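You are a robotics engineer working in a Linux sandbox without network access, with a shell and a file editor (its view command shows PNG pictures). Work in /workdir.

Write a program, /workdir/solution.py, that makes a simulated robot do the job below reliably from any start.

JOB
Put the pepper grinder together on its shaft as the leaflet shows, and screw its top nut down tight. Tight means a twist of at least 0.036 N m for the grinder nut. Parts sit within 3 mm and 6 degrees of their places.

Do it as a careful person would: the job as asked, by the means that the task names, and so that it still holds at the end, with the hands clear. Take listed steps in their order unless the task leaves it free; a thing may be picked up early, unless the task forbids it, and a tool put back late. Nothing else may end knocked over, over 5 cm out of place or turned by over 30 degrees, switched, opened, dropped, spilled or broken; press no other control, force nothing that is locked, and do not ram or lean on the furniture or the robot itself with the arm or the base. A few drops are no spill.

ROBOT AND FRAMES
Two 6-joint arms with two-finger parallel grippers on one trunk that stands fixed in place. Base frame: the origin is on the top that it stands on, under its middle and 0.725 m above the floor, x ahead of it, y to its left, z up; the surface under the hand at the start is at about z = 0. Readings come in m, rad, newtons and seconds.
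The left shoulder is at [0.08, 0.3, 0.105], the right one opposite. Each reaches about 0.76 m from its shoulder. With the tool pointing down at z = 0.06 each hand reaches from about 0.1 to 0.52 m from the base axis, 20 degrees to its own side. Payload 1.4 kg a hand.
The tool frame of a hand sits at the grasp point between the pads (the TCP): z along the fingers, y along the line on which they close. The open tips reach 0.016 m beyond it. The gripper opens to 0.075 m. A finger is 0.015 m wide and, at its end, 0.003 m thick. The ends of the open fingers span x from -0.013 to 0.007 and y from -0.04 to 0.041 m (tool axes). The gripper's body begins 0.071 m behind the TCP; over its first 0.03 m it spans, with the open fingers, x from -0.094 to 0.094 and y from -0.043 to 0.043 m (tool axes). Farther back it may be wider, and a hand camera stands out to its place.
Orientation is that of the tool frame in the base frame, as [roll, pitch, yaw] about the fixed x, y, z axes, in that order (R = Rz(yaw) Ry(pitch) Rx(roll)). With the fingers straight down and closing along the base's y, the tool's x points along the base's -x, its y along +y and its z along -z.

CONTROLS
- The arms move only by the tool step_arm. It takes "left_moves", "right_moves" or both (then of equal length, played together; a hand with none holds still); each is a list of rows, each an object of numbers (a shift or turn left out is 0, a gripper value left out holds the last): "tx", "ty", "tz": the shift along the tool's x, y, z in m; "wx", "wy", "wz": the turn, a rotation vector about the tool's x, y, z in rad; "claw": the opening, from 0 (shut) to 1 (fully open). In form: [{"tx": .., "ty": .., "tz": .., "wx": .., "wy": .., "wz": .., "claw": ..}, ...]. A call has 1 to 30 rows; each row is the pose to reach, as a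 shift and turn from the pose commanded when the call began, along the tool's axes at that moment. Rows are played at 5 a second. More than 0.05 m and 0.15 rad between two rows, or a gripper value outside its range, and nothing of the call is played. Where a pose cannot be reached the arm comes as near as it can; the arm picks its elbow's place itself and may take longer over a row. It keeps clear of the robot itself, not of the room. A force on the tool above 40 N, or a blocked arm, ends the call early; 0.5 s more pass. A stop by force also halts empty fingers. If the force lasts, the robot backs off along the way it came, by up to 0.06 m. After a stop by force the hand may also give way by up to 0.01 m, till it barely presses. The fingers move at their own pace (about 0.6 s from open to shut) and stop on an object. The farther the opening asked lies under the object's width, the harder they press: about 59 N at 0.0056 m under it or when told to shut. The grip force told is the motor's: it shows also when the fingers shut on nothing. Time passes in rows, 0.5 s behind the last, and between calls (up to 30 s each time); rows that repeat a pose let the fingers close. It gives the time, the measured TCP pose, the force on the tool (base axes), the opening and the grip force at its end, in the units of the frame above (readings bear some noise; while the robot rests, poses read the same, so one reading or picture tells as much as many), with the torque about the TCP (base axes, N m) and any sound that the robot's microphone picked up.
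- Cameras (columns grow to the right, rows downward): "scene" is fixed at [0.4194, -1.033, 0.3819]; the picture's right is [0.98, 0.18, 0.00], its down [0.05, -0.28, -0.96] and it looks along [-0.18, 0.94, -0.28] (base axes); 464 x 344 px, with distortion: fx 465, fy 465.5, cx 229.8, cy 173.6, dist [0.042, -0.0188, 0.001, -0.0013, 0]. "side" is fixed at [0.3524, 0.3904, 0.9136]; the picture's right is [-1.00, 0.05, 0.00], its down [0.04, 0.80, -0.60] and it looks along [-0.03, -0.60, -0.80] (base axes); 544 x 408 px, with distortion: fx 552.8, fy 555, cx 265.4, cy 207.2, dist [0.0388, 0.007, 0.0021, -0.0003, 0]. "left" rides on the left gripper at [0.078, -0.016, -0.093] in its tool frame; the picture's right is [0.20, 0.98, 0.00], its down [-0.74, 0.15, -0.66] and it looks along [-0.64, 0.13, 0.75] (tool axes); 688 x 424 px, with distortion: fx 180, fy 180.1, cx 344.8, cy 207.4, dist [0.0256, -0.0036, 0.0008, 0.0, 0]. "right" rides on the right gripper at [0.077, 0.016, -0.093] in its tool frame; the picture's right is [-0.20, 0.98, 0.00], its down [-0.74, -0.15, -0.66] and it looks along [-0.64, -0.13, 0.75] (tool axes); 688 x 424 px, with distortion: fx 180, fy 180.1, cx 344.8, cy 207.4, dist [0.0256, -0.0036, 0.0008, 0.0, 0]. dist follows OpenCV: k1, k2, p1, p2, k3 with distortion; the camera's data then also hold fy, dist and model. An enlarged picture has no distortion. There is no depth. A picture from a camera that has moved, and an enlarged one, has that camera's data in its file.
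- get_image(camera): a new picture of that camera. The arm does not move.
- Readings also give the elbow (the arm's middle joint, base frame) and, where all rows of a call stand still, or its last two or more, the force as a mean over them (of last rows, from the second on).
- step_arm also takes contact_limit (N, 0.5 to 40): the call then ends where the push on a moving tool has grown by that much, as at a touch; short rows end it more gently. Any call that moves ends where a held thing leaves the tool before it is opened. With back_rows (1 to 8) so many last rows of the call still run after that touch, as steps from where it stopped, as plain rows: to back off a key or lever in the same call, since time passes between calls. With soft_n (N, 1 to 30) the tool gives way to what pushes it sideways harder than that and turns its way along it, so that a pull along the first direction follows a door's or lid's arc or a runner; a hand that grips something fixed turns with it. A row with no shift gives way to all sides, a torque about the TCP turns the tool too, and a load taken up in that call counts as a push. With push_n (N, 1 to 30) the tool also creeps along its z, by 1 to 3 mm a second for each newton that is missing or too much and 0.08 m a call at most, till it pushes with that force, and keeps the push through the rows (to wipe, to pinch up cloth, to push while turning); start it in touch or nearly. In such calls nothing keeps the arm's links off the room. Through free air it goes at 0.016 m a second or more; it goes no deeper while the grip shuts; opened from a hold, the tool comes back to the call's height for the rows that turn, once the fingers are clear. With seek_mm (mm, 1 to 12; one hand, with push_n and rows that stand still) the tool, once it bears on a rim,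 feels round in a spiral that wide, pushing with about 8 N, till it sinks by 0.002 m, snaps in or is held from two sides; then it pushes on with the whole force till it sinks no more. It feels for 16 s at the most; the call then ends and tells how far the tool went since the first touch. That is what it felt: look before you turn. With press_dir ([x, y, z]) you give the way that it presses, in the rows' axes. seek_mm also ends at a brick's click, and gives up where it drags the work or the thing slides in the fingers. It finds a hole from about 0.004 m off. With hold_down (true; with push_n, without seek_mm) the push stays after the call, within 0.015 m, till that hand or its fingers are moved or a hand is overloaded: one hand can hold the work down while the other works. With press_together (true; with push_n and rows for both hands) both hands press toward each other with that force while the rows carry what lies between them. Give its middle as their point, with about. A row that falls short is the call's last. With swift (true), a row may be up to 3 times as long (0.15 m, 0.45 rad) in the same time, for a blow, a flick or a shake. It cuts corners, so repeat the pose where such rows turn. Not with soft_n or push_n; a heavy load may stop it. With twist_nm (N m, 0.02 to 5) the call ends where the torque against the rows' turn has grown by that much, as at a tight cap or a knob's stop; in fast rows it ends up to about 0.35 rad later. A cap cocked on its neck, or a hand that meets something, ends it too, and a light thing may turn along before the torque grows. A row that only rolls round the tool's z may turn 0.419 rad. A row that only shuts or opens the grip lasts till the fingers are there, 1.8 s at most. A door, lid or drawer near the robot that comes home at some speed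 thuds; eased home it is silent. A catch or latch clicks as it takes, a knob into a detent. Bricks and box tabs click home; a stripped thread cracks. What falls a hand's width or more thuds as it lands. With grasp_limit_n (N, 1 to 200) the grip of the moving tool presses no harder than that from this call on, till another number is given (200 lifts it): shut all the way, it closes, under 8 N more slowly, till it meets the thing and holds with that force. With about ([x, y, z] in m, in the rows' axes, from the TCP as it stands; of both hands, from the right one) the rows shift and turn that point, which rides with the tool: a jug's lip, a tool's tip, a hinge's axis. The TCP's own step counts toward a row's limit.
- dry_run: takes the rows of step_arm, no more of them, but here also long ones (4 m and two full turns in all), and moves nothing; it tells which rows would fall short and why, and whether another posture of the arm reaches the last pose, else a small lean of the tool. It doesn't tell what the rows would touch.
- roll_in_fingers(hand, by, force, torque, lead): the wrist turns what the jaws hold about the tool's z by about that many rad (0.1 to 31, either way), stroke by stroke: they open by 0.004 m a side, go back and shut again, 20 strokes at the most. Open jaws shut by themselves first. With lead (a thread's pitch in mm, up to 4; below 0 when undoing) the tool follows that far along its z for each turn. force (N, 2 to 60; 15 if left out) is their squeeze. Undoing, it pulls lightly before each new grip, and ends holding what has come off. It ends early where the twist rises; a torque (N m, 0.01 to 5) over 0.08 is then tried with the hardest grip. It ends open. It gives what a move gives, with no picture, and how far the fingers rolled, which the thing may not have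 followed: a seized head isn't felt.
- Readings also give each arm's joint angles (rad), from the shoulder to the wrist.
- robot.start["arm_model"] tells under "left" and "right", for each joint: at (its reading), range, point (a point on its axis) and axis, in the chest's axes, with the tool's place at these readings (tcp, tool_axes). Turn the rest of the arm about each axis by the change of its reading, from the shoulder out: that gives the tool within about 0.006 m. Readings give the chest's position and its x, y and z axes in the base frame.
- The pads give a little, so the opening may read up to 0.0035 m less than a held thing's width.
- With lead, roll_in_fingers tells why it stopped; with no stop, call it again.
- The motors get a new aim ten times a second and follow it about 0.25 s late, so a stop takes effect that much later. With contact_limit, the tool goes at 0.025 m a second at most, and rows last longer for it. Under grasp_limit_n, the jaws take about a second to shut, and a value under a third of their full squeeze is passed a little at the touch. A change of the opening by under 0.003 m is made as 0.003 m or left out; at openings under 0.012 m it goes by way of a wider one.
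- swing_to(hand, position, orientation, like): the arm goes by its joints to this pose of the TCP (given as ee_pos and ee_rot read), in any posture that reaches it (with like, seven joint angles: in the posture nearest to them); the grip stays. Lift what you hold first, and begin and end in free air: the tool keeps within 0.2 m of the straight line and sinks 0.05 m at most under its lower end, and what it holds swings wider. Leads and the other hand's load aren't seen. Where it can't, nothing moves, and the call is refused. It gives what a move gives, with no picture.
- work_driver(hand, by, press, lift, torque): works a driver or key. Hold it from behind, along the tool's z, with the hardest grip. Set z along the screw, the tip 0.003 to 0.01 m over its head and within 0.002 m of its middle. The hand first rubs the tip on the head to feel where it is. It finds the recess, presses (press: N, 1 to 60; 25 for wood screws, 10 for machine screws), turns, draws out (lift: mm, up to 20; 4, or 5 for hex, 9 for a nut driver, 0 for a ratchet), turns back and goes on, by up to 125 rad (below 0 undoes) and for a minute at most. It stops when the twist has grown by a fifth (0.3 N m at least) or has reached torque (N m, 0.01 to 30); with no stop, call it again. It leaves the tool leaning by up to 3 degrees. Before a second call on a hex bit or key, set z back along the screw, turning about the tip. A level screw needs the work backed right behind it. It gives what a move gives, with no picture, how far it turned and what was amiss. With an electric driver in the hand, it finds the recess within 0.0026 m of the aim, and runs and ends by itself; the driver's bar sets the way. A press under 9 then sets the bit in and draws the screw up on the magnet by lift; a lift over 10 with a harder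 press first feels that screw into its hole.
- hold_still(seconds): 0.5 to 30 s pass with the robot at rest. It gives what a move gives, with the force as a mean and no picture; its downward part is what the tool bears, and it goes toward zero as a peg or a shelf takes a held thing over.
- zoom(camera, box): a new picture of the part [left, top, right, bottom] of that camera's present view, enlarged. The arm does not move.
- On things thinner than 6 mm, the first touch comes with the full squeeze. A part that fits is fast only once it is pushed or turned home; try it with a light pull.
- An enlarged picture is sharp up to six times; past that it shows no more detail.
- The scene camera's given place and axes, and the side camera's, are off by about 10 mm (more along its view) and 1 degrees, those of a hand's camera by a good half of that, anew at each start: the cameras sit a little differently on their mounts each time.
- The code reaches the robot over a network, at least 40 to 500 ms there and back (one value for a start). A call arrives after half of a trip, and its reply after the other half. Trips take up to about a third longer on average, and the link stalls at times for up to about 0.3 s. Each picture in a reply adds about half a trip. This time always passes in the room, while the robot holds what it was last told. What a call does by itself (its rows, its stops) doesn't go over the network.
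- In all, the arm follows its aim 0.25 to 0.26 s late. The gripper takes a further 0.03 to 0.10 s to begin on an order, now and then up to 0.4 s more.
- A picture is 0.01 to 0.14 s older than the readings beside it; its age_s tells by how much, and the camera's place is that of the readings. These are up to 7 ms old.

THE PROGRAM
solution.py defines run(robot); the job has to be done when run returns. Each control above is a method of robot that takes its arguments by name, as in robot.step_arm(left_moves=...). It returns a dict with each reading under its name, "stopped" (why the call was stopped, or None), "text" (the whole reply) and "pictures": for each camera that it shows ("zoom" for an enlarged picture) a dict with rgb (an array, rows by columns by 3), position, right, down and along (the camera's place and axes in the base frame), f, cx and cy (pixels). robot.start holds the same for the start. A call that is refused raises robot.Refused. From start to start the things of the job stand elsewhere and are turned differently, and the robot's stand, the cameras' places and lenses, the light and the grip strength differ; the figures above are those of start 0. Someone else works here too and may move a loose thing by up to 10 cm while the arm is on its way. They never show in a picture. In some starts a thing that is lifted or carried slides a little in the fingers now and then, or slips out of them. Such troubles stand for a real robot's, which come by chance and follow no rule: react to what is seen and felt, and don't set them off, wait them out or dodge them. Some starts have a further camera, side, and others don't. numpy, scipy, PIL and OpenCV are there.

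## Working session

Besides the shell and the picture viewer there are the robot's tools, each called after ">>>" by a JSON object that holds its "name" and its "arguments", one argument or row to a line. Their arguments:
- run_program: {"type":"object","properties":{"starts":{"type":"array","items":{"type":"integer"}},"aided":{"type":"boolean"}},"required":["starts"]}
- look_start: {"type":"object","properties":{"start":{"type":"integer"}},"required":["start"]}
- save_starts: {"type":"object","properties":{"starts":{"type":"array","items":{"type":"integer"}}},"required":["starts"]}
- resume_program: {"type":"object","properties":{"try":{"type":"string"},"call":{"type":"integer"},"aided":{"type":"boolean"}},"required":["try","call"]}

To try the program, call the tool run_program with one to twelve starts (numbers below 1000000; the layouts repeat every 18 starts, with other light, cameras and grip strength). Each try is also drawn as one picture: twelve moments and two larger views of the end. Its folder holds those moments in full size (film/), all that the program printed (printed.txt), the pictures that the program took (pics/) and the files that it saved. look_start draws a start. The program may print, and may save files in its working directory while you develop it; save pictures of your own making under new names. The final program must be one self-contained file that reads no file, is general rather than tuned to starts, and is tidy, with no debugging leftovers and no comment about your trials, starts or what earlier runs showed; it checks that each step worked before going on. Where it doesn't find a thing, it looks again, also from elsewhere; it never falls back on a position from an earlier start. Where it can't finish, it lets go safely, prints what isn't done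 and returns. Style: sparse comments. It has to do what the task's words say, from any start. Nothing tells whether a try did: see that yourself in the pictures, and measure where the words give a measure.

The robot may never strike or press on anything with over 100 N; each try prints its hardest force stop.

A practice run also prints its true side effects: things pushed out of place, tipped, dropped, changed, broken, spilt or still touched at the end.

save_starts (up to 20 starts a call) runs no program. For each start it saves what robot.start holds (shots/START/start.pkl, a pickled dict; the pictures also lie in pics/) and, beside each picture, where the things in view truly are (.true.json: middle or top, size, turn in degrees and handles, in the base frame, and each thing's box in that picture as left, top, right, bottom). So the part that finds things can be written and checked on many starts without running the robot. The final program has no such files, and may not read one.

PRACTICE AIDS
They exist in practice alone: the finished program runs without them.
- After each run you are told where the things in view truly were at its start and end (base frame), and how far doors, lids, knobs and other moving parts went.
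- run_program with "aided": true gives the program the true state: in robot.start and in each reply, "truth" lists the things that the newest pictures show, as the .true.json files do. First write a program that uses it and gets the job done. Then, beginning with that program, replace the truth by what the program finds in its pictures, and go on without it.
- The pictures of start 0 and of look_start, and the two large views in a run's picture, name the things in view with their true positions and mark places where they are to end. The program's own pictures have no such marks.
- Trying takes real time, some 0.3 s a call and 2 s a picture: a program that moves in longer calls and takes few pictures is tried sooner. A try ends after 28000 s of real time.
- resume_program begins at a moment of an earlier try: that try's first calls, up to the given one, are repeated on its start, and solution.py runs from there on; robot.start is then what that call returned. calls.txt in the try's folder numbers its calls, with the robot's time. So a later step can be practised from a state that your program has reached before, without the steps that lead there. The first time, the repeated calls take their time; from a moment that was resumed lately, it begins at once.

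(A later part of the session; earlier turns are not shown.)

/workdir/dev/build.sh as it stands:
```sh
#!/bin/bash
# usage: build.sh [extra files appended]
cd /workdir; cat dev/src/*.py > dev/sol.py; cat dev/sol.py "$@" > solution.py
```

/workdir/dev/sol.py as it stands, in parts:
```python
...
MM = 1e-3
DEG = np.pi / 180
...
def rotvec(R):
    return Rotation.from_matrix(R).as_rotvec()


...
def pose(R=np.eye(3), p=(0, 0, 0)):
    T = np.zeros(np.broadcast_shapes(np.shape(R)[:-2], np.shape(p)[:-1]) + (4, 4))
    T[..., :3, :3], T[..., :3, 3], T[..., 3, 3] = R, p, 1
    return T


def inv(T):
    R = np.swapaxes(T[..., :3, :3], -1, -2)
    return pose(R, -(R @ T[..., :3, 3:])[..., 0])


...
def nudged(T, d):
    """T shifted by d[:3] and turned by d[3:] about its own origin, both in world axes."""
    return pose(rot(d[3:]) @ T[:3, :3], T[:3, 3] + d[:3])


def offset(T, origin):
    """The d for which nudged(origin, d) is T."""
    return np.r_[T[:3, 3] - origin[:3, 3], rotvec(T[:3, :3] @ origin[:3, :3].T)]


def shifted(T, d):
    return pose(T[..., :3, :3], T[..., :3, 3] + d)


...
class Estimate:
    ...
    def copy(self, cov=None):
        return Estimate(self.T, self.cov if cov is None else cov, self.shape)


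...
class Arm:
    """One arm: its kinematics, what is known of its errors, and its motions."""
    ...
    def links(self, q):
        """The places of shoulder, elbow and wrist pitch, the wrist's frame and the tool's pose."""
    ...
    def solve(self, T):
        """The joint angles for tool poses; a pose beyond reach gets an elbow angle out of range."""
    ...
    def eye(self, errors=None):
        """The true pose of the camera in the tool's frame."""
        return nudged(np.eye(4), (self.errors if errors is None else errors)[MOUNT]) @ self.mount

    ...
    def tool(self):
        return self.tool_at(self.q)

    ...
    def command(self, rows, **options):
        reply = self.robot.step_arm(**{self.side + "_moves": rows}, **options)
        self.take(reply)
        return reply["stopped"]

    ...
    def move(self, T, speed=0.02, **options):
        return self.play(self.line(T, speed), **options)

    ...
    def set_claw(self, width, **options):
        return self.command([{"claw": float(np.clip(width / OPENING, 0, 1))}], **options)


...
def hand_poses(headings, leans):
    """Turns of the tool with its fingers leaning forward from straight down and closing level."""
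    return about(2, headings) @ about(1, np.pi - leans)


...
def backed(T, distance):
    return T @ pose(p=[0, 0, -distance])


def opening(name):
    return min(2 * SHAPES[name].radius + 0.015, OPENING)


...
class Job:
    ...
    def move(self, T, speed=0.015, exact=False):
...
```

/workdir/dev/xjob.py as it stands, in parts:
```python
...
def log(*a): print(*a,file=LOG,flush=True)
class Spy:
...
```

```bash
cd /workdir
grep "grip [0-9]\|trouble\|SOUND" runs/022_start3/log.txt | cut -c1-220 | sed 's/  */ /g' | tail -5
cat > dev/exp8.py <<'E'

def run(robot):
    robot=Spy(robot); out=[]
    arm=Arm(robot,'left')
    arm.set_claw(0)
    for head,lean,p in ((0,35,(.40,.27)),(-50,35,(.36,.25)),(45,30,(.33,.29))):
        arm.move(shifted(arm.tool,[0,0,.12-arm.tool[2,3]]),rest=1)
        T=pose(hand_poses(head*DEG,lean*DEG),[*p,.06]); arm.move(T,rest=1)
        st=arm.move(shifted(T,[0,0,-.075]),.005,contact_limit=5)
        log('contact',st,arm.tool[:3,3]); cmd=arm.reading.copy(); base=cmd.copy()
        for d in [(0,0,0,0,0,0),(0,0,-4,0,0,0),(0,0,-8,0,0,0),(0,0,-14,0,0,0),(4,0,-14,0,0,0),(-4,0,-14,0,0,0),(0,4,-14,0,0,0),(0,-4,-14,0,0,0),(0,0,-14,3,0,0),(0,0,-14,-3,0,0),(0,0,-14,0,3,0),(0,0,-14,0,-3,0),(0,0,-14,0,0,3),(0,0,-14,0,0,-3),(0,0,-20,0,0,0),(0,0,-8,0,0,0),(0,0,0,0,0,0),(0,0,10,0,0,0)]:
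            new=nudged(base,np.array(d)*([MM]*3+[DEG]*3)); s=inv(cmd)@new; v=np.r_[s[:3,3],rotvec(s[:3,:3])]
            row=dict(zip(("tx","ty","tz","wx","wy","wz"),map(float,v)))
            st=arm.command([row]*5); cmd=new
            if st: log('stopped',st); break
            r=robot.last; out.append((head,d,arm.solve(cmd),arm.q.copy(),r['left_force'],r['left_wrist_torque'],r['left_joint angles'] if 'left_joint angles' in r else None))
    arm.move(shifted(arm.tool,[0,0,.08]))
    pickle.dump(out,open('k.pkl','wb'))
E
bash dev/build.sh dev/xjob.py dev/exp8.py
```

```text
1092 grip 25(23) twist 0.15 press 5 gap -0.34 | hand 28 of 29 nut 26 foot 26 rel 24 [0.319, -0.026] 0 tq [-0.03, 0.05, 0.03] [0.01, 0.05, 0.05] F 0.7 1.2 
1099 grip 25(23) twist 0.25 press 5 gap -0.16 | hand 28 of 29 nut 28 foot 28 rel 24 [0.326, -0.021] 0 tq [0.06, -0.07, 0.0] [-0.12, -0.01, 0.06] F -0.5 3.4 
1107 grip 30(28) twist None press 5 gap -0.46 | hand 28 of 29 nut 25 foot 24 rel 24 [0.324, -0.016] 0 tq [-0.12, 0.07, 0.04] [-0.05, 0.03, 0.03] F 2.4 4.4 
1114 grip 40(34) twist None press 10 gap -0.12 | hand 27 of 29 nut 27 foot 27 rel 24 [0.319, -0.005] 0 tq [0.1, -0.12, 0.03] [-0.09, 0.1, 0.07] F 0.3 8.5 
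1121 grip 55(58) twist None press 18 gap -0.20 | hand 28 of 29 nut 27 foot 27 rel 24 [0.311, 0.005] 0 tq [0.03, -0.08, -0.01] [-0.05, 0.13, 0.08] F 0.0 10.4 
```

>>> {"name": "run_program", "arguments": {
  "starts": [0,22],
  "aided": true
}}

```text
start 0: the program ran to its end; ended at 43 s after 23 calls; force stops 3, the hardest at 45 N; side effects: none; picture: runs/023_start0/film.png
truly, at the start (base frame, m): grinding cone middle [0.371, -0.392, 0.022], turned 109.0 degrees; grinding ring middle [0.518, -0.272, 0.021], turned 83.0 degrees; grinder barrel middle [0.255, -0.075, 0.05], turned 110.0 degrees; shaft guide middle [0.356, -0.278, 0.02], turned -123.0 degrees; drive collar middle [0.374, -0.042, 0.02], turned -102.0 degrees; grinder head middle [0.438, -0.18, 0.028], turned -60.0 degrees; grinder nut middle [0.281, -0.32, 0.021], turned -179.0 degrees; grinder foot middle [0.332, -0.163, 0.08], turned -45.0 degrees; grinder board middle [0.325, -0.17, 0.006], turned -45.0 degrees; utility room door lever middle [0.416, 0.549, 0.296], turned to -0.0 degrees (shut 0.0, open 40.0); grinder leaflet middle [0.537, 0.018, 0.133], turned -47.0 degrees
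truly, at the end (base frame, m): grinding cone middle [0.371, -0.392, 0.022], turned 109.0 degrees; grinding ring middle [0.518, -0.272, 0.021], turned 83.0 degrees; grinder barrel middle [0.255, -0.075, 0.05], turned 110.0 degrees; shaft guide middle [0.356, -0.278, 0.02], turned -123.0 degrees; drive collar middle [0.374, -0.042, 0.02], turned -102.0 degrees; grinder head middle [0.438, -0.18, 0.028], turned -60.0 degrees; grinder nut middle [0.281, -0.32, 0.021], turned -179.0 degrees; grinder foot middle [0.332, -0.163, 0.08], turned -45.0 degrees; grinder board middle [0.325, -0.17, 0.006], turned -45.0 degrees; grinder leaflet middle [0.537, 0.018, 0.133], turned -47.0 degrees; utility room door lever middle [0.416, 0.549, 0.296], turned to -0.0 degrees (shut 0.0, open 40.0)
truly, parts that move: utility room door lever turns from 0 (shut) to 40 (open) degrees: -0 at the start, -0 to -0 on the way, -0 at the end

start 22: the program ran to its end; ended at 43 s after 24 calls; force stops 3, the hardest at 43 N; side effects: none; picture: runs/023_start22/film.png
truly, at the start (base frame, m): grinding cone middle [0.409, -0.371, 0.022], turned -13.0 degrees; grinding ring middle [0.505, -0.165, 0.021], turned -121.0 degrees; grinder barrel middle [0.221, -0.025, 0.05], turned -172.0 degrees; shaft guide middle [0.361, -0.302, 0.02], turned -5.0 degrees; drive collar middle [0.429, -0.059, 0.02], turned -79.0 degrees; grinder head middle [0.33, -0.049, 0.028], turned 18.0 degrees; grinder nut middle [0.336, -0.175, 0.021], turned -136.0 degrees; grinder foot middle [0.368, -0.127, 0.08], turned -45.0 degrees; grinder board middle [0.361, -0.134, 0.006], turned -45.0 degrees; grinder leaflet middle [0.565, 0.048, 0.133], turned -46.0 degrees; utility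 room door lever middle [0.451, 0.585, 0.296], turned to -0.0 degrees (shut 0.0, open 40.0)
truly, at the end (base frame, m): grinding cone middle [0.409, -0.371, 0.022], turned -13.0 degrees; grinding ring middle [0.505, -0.165, 0.021], turned -121.0 degrees; grinder barrel middle [0.221, -0.025, 0.05], turned -172.0 degrees; shaft guide middle [0.361, -0.302, 0.02], turned -5.0 degrees; drive collar middle [0.429, -0.059, 0.02], turned -79.0 degrees; grinder head middle [0.33, -0.049, 0.028], turned 18.0 degrees; grinder nut middle [0.336, -0.175, 0.021], turned -136.0 degrees; grinder foot middle [0.368, -0.127, 0.08], turned -45.0 degrees; grinder board middle [0.361, -0.134, 0.006], turned -45.0 degrees; grinder leaflet middle [0.565, 0.048, 0.133], turned -46.0 degrees; utility room door lever middle [0.451, 0.585, 0.296], turned to -0.0 degrees (shut 0.0, open 40.0)
truly, parts that move: utility room door lever turns from 0 (shut) to 40 (open) degrees: -0 at the start, -0 to -0 on the way, -0 at the end
```

```bash
cd /workdir; cat runs/023_start0/log.txt | cut -c1-170 | head; cat > /tmp/k.py <<'E'
exec(open('/workdir/dev/sol.py').read())
import pickle
np.set_printoptions(precision=2,suppress=True,linewidth=200)
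class A(Arm):
    def __init__(s): s.foot=np.array([0.06,0.3,0])
a=A(); X=[];Y=[]
for run in sys.argv[1:] if (sys:=__import__('sys')) else 0:
  for head,d,qc,q,F,M,_ in pickle.load(open('/workdir/runs/%s/k.pkl'%run,'rb')):
    T=a.links(q)[-1]; J=np.array([offset(a.links(q+1e-5*e)[-1],T) for e in np.eye(6)]).T/1e-5
    tau=J.T@np.r_[F,M]; X.append(q-qc); Y.append(tau)
    print(head,d,F,M,(q-qc)/DEG,tau)
X,Y=np.array(X),np.array(Y)
for j in range(6):
    c=np.polyfit(Y[:,j],X[:,j],1); print(j,'K %.1f'%(1/c[0]),'corr %.2f'%np.corrcoef(X[:,j],Y[:,j])[0,1],'range',np.ptp(Y[:,j]).round(2))
E
python /tmp/k.py 023_start0 023_start22
```

```text
   STOP 4 stopped in row 11 (left hand): the force on the tool changed by as much as was asked; the commanded pose now l
contact stopped in row 11 (left hand): the force on the tool changed by as much as was asked; the commanded pose now lies on the row's line, as far along as the tool got 
   STOP 8 stopped in row 3 (left hand): the force on the tool passed its limit at 45 N (the readings are from after the 
stopped stopped in row 3 (left hand): the force on the tool passed its limit at 45 N (the readings are from after the stop); the commanded pose is now the measured one
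   STOP 11 stopped in row 12 (left hand): the force on the tool changed by as much as was asked; the commanded pose now l
contact stopped in row 12 (left hand): the force on the tool changed by as much as was asked; the commanded pose now lies on the row's line, as far along as the tool got 
   STOP 15 stopped in row 3 (left hand): the force on the tool passed its limit at 44 N (the readings are from after the 
stopped stopped in row 3 (left hand): the force on the tool passed its limit at 44 N (the readings are from after the stop); the commanded pose is now the measured one
   STOP 18 stopped in row 10 (left hand): the force on the tool changed by as much as was asked; the commanded pose now l
contact stopped in row 10 (left hand): the force on the tool changed by as much as was asked; the commanded pose now lies on the row's line, as far along as the tool got 
0 (0, 0, 0, 0, 0, 0) [2.2, -0.3, 1.3] [-0.01, 0.04, 0.0] [-0.   -0.08  0.05  0.02  0.06  0.09] [-0.04 -0.57 -1.16 -0.59  0.02 -0.02]
0 (0, 0, -4, 0, 0, 0) [-4.5, 1.5, 13.8] [-0.08, -0.04, -0.03] [-0.05 -0.56 -0.31  0.93 -0.03 -0.05] [ 0.34 -4.06 -2.79 -0.42 -0.17  0.04]
0 (0, 0, -8, 0, 0, 0) [-9.8, 1.2, 23.6] [-0.08, 0.15, -0.06] [-0.16 -1.16 -0.13  1.07 -0.09  0.08] [ 0.05 -6.5  -3.83 -0.09 -0.06  0.05]
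-50 (0, 0, 0, 0, 0, 0) [-1.8, -0.1, -0.3] [-0.04, 0.0, -0.04] [-0.01  0.16 -0.27  0.2  -0.16  0.03] [-0.16  0.24  0.72  0.43  0.1  -0.05]
-50 (0, 0, -4, 0, 0, 0) [-2.6, 1.7, 12.5] [0.07, -0.07, -0.01] [ 0.07 -0.2  -0.64  1.01 -0.01  0.03] [ 0.37 -3.35 -2.73 -0.33  0.24  0.02]
-50 (0, 0, -8, 0, 0, 0) [-6.3, 6.8, 22.9] [-0.01, -0.01, -0.07] [-0.   -0.97 -0.54  1.31 -0.02 -0.28] [ 1.64 -5.85 -4.32 -0.16  0.03  0.03]
45 (0, 0, 0, 0, 0, 0) [-2.3, 0.4, 0.7] [-0.01, -0.08, -0.01] [-0.15  0.11 -0.14  0.14 -0.    0.03] [ 0.07 -0.05  0.54  0.44 -0.05  0.06]
45 (0, 0, -4, 0, 0, 0) [-6.4, -2.9, 17.0] [-0.06, 0.01, 0.02] [-0.01 -0.24 -0.54  0.97 -0.07  0.01] [-0.81 -3.65 -2.6   0.56  0.03  0.08]
45 (0, 0, -8, 0, 0, 0) [-6.7, -2.5, 22.2] [-0.14, -0.02, 0.04] [ 0.08 -0.4  -0.87  1.71  0.11  0.09] [-0.69 -4.91 -3.87  0.38 -0.14  0.05]
0 (0, 0, 0, 0, 0, 0) [-3.0, 0.1, 0.8] [-0.04, 0.03, -0.02] [ 0.13  0.05 -0.15  0.1   0.01  0.01] [-0.07  0.01  0.8   0.61  0.07 -0.  ]
0 (0, 0, -4, 0, 0, 0) [-3.7, 0.2, 13.1] [0.01, 0.12, -0.03] [ 0.2  -0.37 -0.41  0.78  0.05  0.07] [-0.07 -3.79 -2.81 -0.37 -0.03  0.04]
0 (0, 0, -8, 0, 0, 0) [-8.7, 1.7, 22.8] [0.0, 0.32, -0.03] [-0.07 -0.92 -0.65  1.46 -0.14  0.  ] [ 0.29 -6.28 -3.95 -0.02 -0.23  0.1 ]
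0 (0, 0, -14, 0, 0, 0) [-13.0, 0.6, 33.2] [0.01, 0.53, 0.02] [ 0.   -1.32 -0.81  2.32 -0.16 -0.01] [-0.16 -8.96 -5.48  0.11 -0.07  0.02]
-50 (0, 0, 0, 0, 0, 0) [-1.5, 0.8, -0.1] [-0.06, 0.03, -0.02] [ 0.   -0.01 -0.01  0.03  0.    0.  ] [ 0.14  0.18  0.58  0.38 -0.04 -0.05]
-50 (0, 0, -4, 0, 0, 0) [-4.6, 3.0, 14.1] [0.01, 0.08, -0.04] [-0.13 -0.34 -0.49  1.   -0.17 -0.03] [ 0.62 -3.48 -2.44  0.17  0.21 -0.07]
-50 (0, 0, -8, 0, 0, 0) [-6.5, 4.8, 23.5] [0.14, 0.31, 0.02] [-0.11 -0.73 -0.62  1.39 -0.12 -0.31] [ 1.12 -5.7  -4.26  0.18  0.22 -0.19]
45 (0, 0, 0, 0, 0, 0) [-2.5, -0.5, -0.2] [0.05, 0.03, 0.0] [ 0.01  0.15 -0.17  0.08  0.09 -0.02] [-0.16  0.28  0.91  0.61  0.09  0.09]
45 (0, 0, -4, 0, 0, 0) [-3.8, -0.5, 12.7] [-0.04, 0.08, -0.01] [-0.08 -0.21 -0.64  0.98  0.05  0.03] [-0.18 -2.75 -2.15  0.34 -0.26  0.13]
45 (0, 0, -8, 0, 0, 0) [-5.0, -2.5, 23.7] [-0.04, 0.28, -0.03] [-0.21 -0.47 -1.03  1.79 -0.21  0.  ] [-0.75 -5.17 -4.64  0.23 -0.28  0.21]
0 K -3251.8 corr -0.10 range 2.45
1 K 372.9 corr 0.95 range 9.24
2 K 524.9 corr 0.75 range 6.39
3 K -196.5 corr -0.16 range 1.2
4 K -8008.9 corr -0.01 range 0.52
5 K 107.1 corr 0.43 range 0.4
```

```bash
cd /workdir; cat > dev/exp8.py <<'E'

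def run(robot):
    robot=Spy(robot); out=[]
    arm=Arm(robot,'left')
    arm.set_claw(0)
    for head,lean,p in ((0,25,(.38,.27)),(-30,20,(.36,.25))):
        arm.move(shifted(arm.tool,[0,0,.12-arm.tool[2,3]]),rest=1)
        T=pose(hand_poses(head*DEG,lean*DEG),[*p,.06]); arm.move(T,rest=1)
        st=arm.move(shifted(T,[0,0,-.075]),.005,contact_limit=5)
        arm.command([{}],twist_nm=5); q0=arm.q.copy(); cmd=arm.reading.copy()
        q1=arm.solve(backed(cmd,-.006))
        ways=[(3,0)]+[(j,a) for j in (3,4) for a in (-1.5,-3,-2,-1,0,1,2,3,2,1,0,-1,-2,-3,-1.5,0)]
        for j,a in ways:
            qc=q1+np.eye(6)[j]*a*DEG
            new=arm.links(qc)[-1]; s=inv(cmd)@new; v=np.r_[s[:3,3],rotvec(s[:3,:3])]
            row=dict(zip(("tx","ty","tz","wx","wy","wz"),map(float,v)))
            st=arm.command([row]*5); cmd=new
            if st: log('stopped',st); break
            r=robot.last; out.append((head,(j,a),arm.solve(cmd),arm.q.copy(),r['left_force'],r['left_wrist_torque'],None))
    arm.move(shifted(arm.tool,[0,0,.08]))
    pickle.dump(out,open('k.pkl','wb'))
E
bash dev/build.sh dev/xjob.py dev/exp8.py
```

```text
(no output)
```

>>> {"name": "run_program", "arguments": {
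  "starts": [22],
  "aided": true
}}

```text
start 22: the program ran to its end; ended at 120 s after 76 calls; force stops 0; side effects: none; picture: runs/024_start22/film.png
truly, at the start (base frame, m): grinding cone middle [0.409, -0.371, 0.022], turned -13.0 degrees; grinding ring middle [0.505, -0.165, 0.021], turned -121.0 degrees; grinder barrel middle [0.221, -0.025, 0.05], turned -172.0 degrees; shaft guide middle [0.361, -0.302, 0.02], turned -5.0 degrees; drive collar middle [0.429, -0.059, 0.02], turned -79.0 degrees; grinder head middle [0.33, -0.049, 0.028], turned 18.0 degrees; grinder nut middle [0.336, -0.175, 0.021], turned -136.0 degrees; grinder foot middle [0.368, -0.127, 0.08], turned -45.0 degrees; grinder board middle [0.361, -0.134, 0.006], turned -45.0 degrees; grinder leaflet middle [0.565, 0.048, 0.133], turned -46.0 degrees; utility room door lever middle [0.451, 0.585, 0.296], turned to -0.0 degrees (shut 0.0, open 40.0)
truly, at the end (base frame, m): grinding cone middle [0.409, -0.371, 0.022], turned -13.0 degrees; grinding ring middle [0.505, -0.165, 0.021], turned -121.0 degrees; grinder barrel middle [0.221, -0.025, 0.05], turned -172.0 degrees; shaft guide middle [0.361, -0.302, 0.02], turned -5.0 degrees; drive collar middle [0.429, -0.059, 0.02], turned -79.0 degrees; grinder head middle [0.33, -0.049, 0.028], turned 18.0 degrees; grinder nut middle [0.336, -0.175, 0.021], turned -136.0 degrees; grinder foot middle [0.368, -0.127, 0.08], turned -45.0 degrees; grinder board middle [0.361, -0.134, 0.006], turned -45.0 degrees; grinder leaflet middle [0.568, 0.046, 0.133], turned -46.0 degrees; utility room door lever middle [0.451, 0.585, 0.296], turned to -0.0 degrees (shut 0.0, open 40.0)
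truly, parts that move: utility room door lever turns from 0 (shut) to 40 (open) degrees: -0 at the start, -0 to -0 on the way, -0 at the end
```

```bash
cd /workdir; python /tmp/k.py 024_start22 | head -33 | sed 's/  */ /g' | cut -c1-170
```

```text
0 (3, 0) [-3.5, 0.0, 17.4] [0.02, 0.32, -0.01] [-0.02 -0.79 -0.18 1.25 0.04 0.02] [-0.11 -4.62 -3.45 0.11 0.02 0.02]
0 (3, -1.5) [-5.0, 1.0, 17.6] [-0.03, 0.24, -0.01] [-0.01 -0.87 -0.07 2.55 0.07 -0.01] [ 0.16 -4.64 -3.05 0.38 -0.08 0.04]
0 (3, -3) [-6.9, 0.7, 18.8] [0.04, 0.45, -0.02] [-0.21 -0.92 -0.06 3.99 -0.04 -0.08] [-0. -4.64 -2.55 0.95 -0.05 0.07]
0 (3, -2) [-7.8, 0.2, 15.0] [-0.04, 0.19, 0.02] [-0.02 -0.98 -0.03 2.99 0.13 0.05] [-0.15 -3.69 -1.43 1.12 0.09 -0.03]
0 (3, -1) [-5.9, 1.2, 17.6] [-0.08, 0.32, 0.01] [-0.12 -0.92 -0.07 2.11 0.01 0. ] [ 0.22 -4.49 -2.66 0.67 -0.06 0.01]
0 (3, 0) [-3.9, -0.3, 17.5] [0.07, 0.29, 0.0] [-0.09 -0.96 -0. 1.06 0.14 0.02] [-0.21 -4.65 -3.39 0.15 0.03 0.02]
0 (3, 1) [-0.7, -0.2, 14.2] [0.02, 0.24, 0.01] [-0.04 -0.85 -0.21 0.33 0.19 0.07] [-0.07 -3.97 -3.59 -0.44 0.01 -0.01]
0 (3, 2) [-3.5, 0.2, 14.0] [-0.03, 0.22, -0.05] [-0.08 -0.68 -0.38 -0.43 0.07 0.02] [-0.09 -3.7 -2.57 0.23 0.05 0.04]
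0 (3, 3) [0.7, 0.0, 15.3] [0.04, 0.22, -0.01] [-0.13 -0.83 -0.2 -1.58 0.03 -0.02] [ 0.01 -4.43 -4.39 -0.84 -0.07 0.03]
0 (3, 2) [-4.3, 0.1, 14.3] [-0.06, 0.1, -0.04] [-0.13 -0.68 -0.39 -0.43 0.09 0.08] [-0.14 -3.85 -2.5 0.27 0.09 0.02]
0 (3, 1) [-4.4, 0.5, 15.6] [-0.06, 0.16, 0.02] [-0.01 -0.74 -0.29 0.42 0.09 -0.02] [ 0.05 -4.17 -2.77 0.28 0. -0.02]
0 (3, 0) [-5.3, -0.3, 12.4] [-0.02, 0.09, -0.01] [-0.06 -0.61 -0.53 1.65 0.13 0.04] [-0.26 -3.21 -1.64 0.61 0.13 -0.01]
0 (3, -1) [-2.9, 0.1, 15.8] [0.04, 0.32, 0.02] [ 0.13 -0.93 -0.11 2.13 0.22 0.06] [-0.03 -4.19 -3.21 0.06 -0.03 0. ]
0 (3, -2) [-3.6, 0.2, 12.7] [-0.01, 0.33, 0.01] [ 0.01 -1.03 -0.07 3.07 0.35 0.13] [-0.03 -3.2 -2.08 0.41 0.03 -0.01]
0 (3, -3) [-9.7, 0.4, 15.8] [-0.06, 0.2, -0.01] [ 0.23 -0.86 -0.13 4.07 0.4 0.21] [-0.16 -3.76 -0.98 1.54 0.12 -0. ]
0 (3, -1.5) [-4.9, 0.0, 14.9] [0.03, 0.37, -0.03] [-0.09 -0.93 -0.1 2.57 0.13 0.13] [-0.18 -3.71 -2.22 0.63 0.06 0.04]
0 (3, 0) [-2.7, -0.4, 13.9] [0.07, 0.25, 0.03] [ 0.05 -0.85 -0.22 1.28 0.28 0.15] [-0.18 -3.71 -2.81 0.05 0.02 -0.02]
0 (4, -1.5) [-2.9, -2.3, 13.9] [0.06, 0.26, 0.0] [ 0.01 -0.84 -0.24 1.33 1.24 0.01] [-0.82 -3.7 -2.8 0.07 0.34 -0.07]
0 (4, -3) [-4.0, -4.0, 14.9] [-0.01, 0.35, -0.06] [-0.11 -0.81 -0.25 1.35 2.32 -0.17] [-1.45 -3.84 -2.68 0.31 0.72 -0.11]
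0 (4, -2) [-6.8, -2.0, 14.9] [0.02, 0.15, 0.0] [ 0.05 -0.77 -0.26 1.34 1.68 -0.28] [-0.83 -3.78 -1.84 0.82 0.37 -0.07]
0 (4, -1) [-7.0, -0.8, 16.7] [-0.06, 0.19, 0.01] [ 0.06 -0.68 -0.38 1.48 0.78 -0.33] [-0.44 -4.27 -2.2 0.83 0.25 -0.06]
0 (4, 0) [-5.0, 0.8, 16.3] [-0.02, 0.21, 0.01] [ 0.03 -0.75 -0.25 1.39 0.15 -0.05] [ 0.12 -4.27 -2.7 0.44 -0.06 0.02]
0 (4, 1) [-3.5, -0.2, 17.4] [0.03, 0.36, 0.07] [-0.05 -0.68 -0.32 1.37 -0.64 0.05] [-0.1 -4.59 -3.41 0.15 0.03 -0.06]
0 (4, 2) [-3.9, 1.3, 15.4] [0.01, 0.15, 0.04] [-0.15 -0.81 -0.23 1.29 -1.57 -0.03] [ 0.33 -4.15 -2.87 0.18 -0.19 0.02]
0 (4, 3) [-4.9, 2.3, 17.4] [0.07, 0.14, 0.04] [ 0.03 -0.76 -0.28 1.35 -1.97 0.39] [ 0.62 -4.66 -3.06 0.33 -0.38 0.08]
0 (4, 2) [-3.0, 1.7, 14.3] [0.11, 0.25, -0.02] [-0.09 -0.91 -0.16 1.22 -1.22 0.39] [ 0.43 -3.78 -2.75 0.15 -0.32 0.13]
0 (4, 1) [-4.6, 0.3, 13.3] [0.08, 0.14, 0.02] [ 0.05 -0.85 -0.19 1.21 -0.32 0.41] [-0.02 -3.47 -2.07 0.44 -0.06 0.02]
0 (4, 0) [-2.4, -0.3, 18.1] [0.09, 0.33, -0.01] [ 0.26 -0.91 -0.18 1.27 0.59 0.34] [-0.18 -4.91 -4.04 -0.19 0.01 0.03]
0 (4, -1) [-3.2, 0.3, 16.6] [-0.07, 0.29, -0.03] [-0.09 -0.85 -0.22 1.32 0.85 0.12] [-0.03 -4.45 -3.36 0.05 0.04 0.02]
0 (4, -2) [-4.0, -0.4, 14.1] [-0.09, 0.27, -0.05] [-0.13 -1.06 0.05 1.06 1.47 -0.28] [-0.29 -3.65 -2.43 0.34 0.2 -0. ]
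0 (4, -3) [-2.8, -1.8, 13.8] [-0.09, 0.28, -0.04] [-0.16 -0.96 -0.08 1.23 2.31 -0.41] [-0.69 -3.66 -2.79 0.06 0.4 -0.07]
0 (4, -1.5) [-1.9, -0.4, 13.8] [-0.04, 0.3, 0.01] [-0.15 -0.87 -0.24 1.39 0.99 -0.31] [-0.17 -3.7 -3.02 -0.09 0.1 -0.03]
0 (4, 0) [-2.9, -1.4, 14.1] [0.09, 0.28, 0.02] [ 0.01 -0.83 -0.27 1.33 0. -0.05] [-0.51 -3.73 -2.8 0.1 0.17 -0.04]Exception ignored on flushing sys.stdout:
BrokenPipeError: [Errno 32] Broken pipe
```

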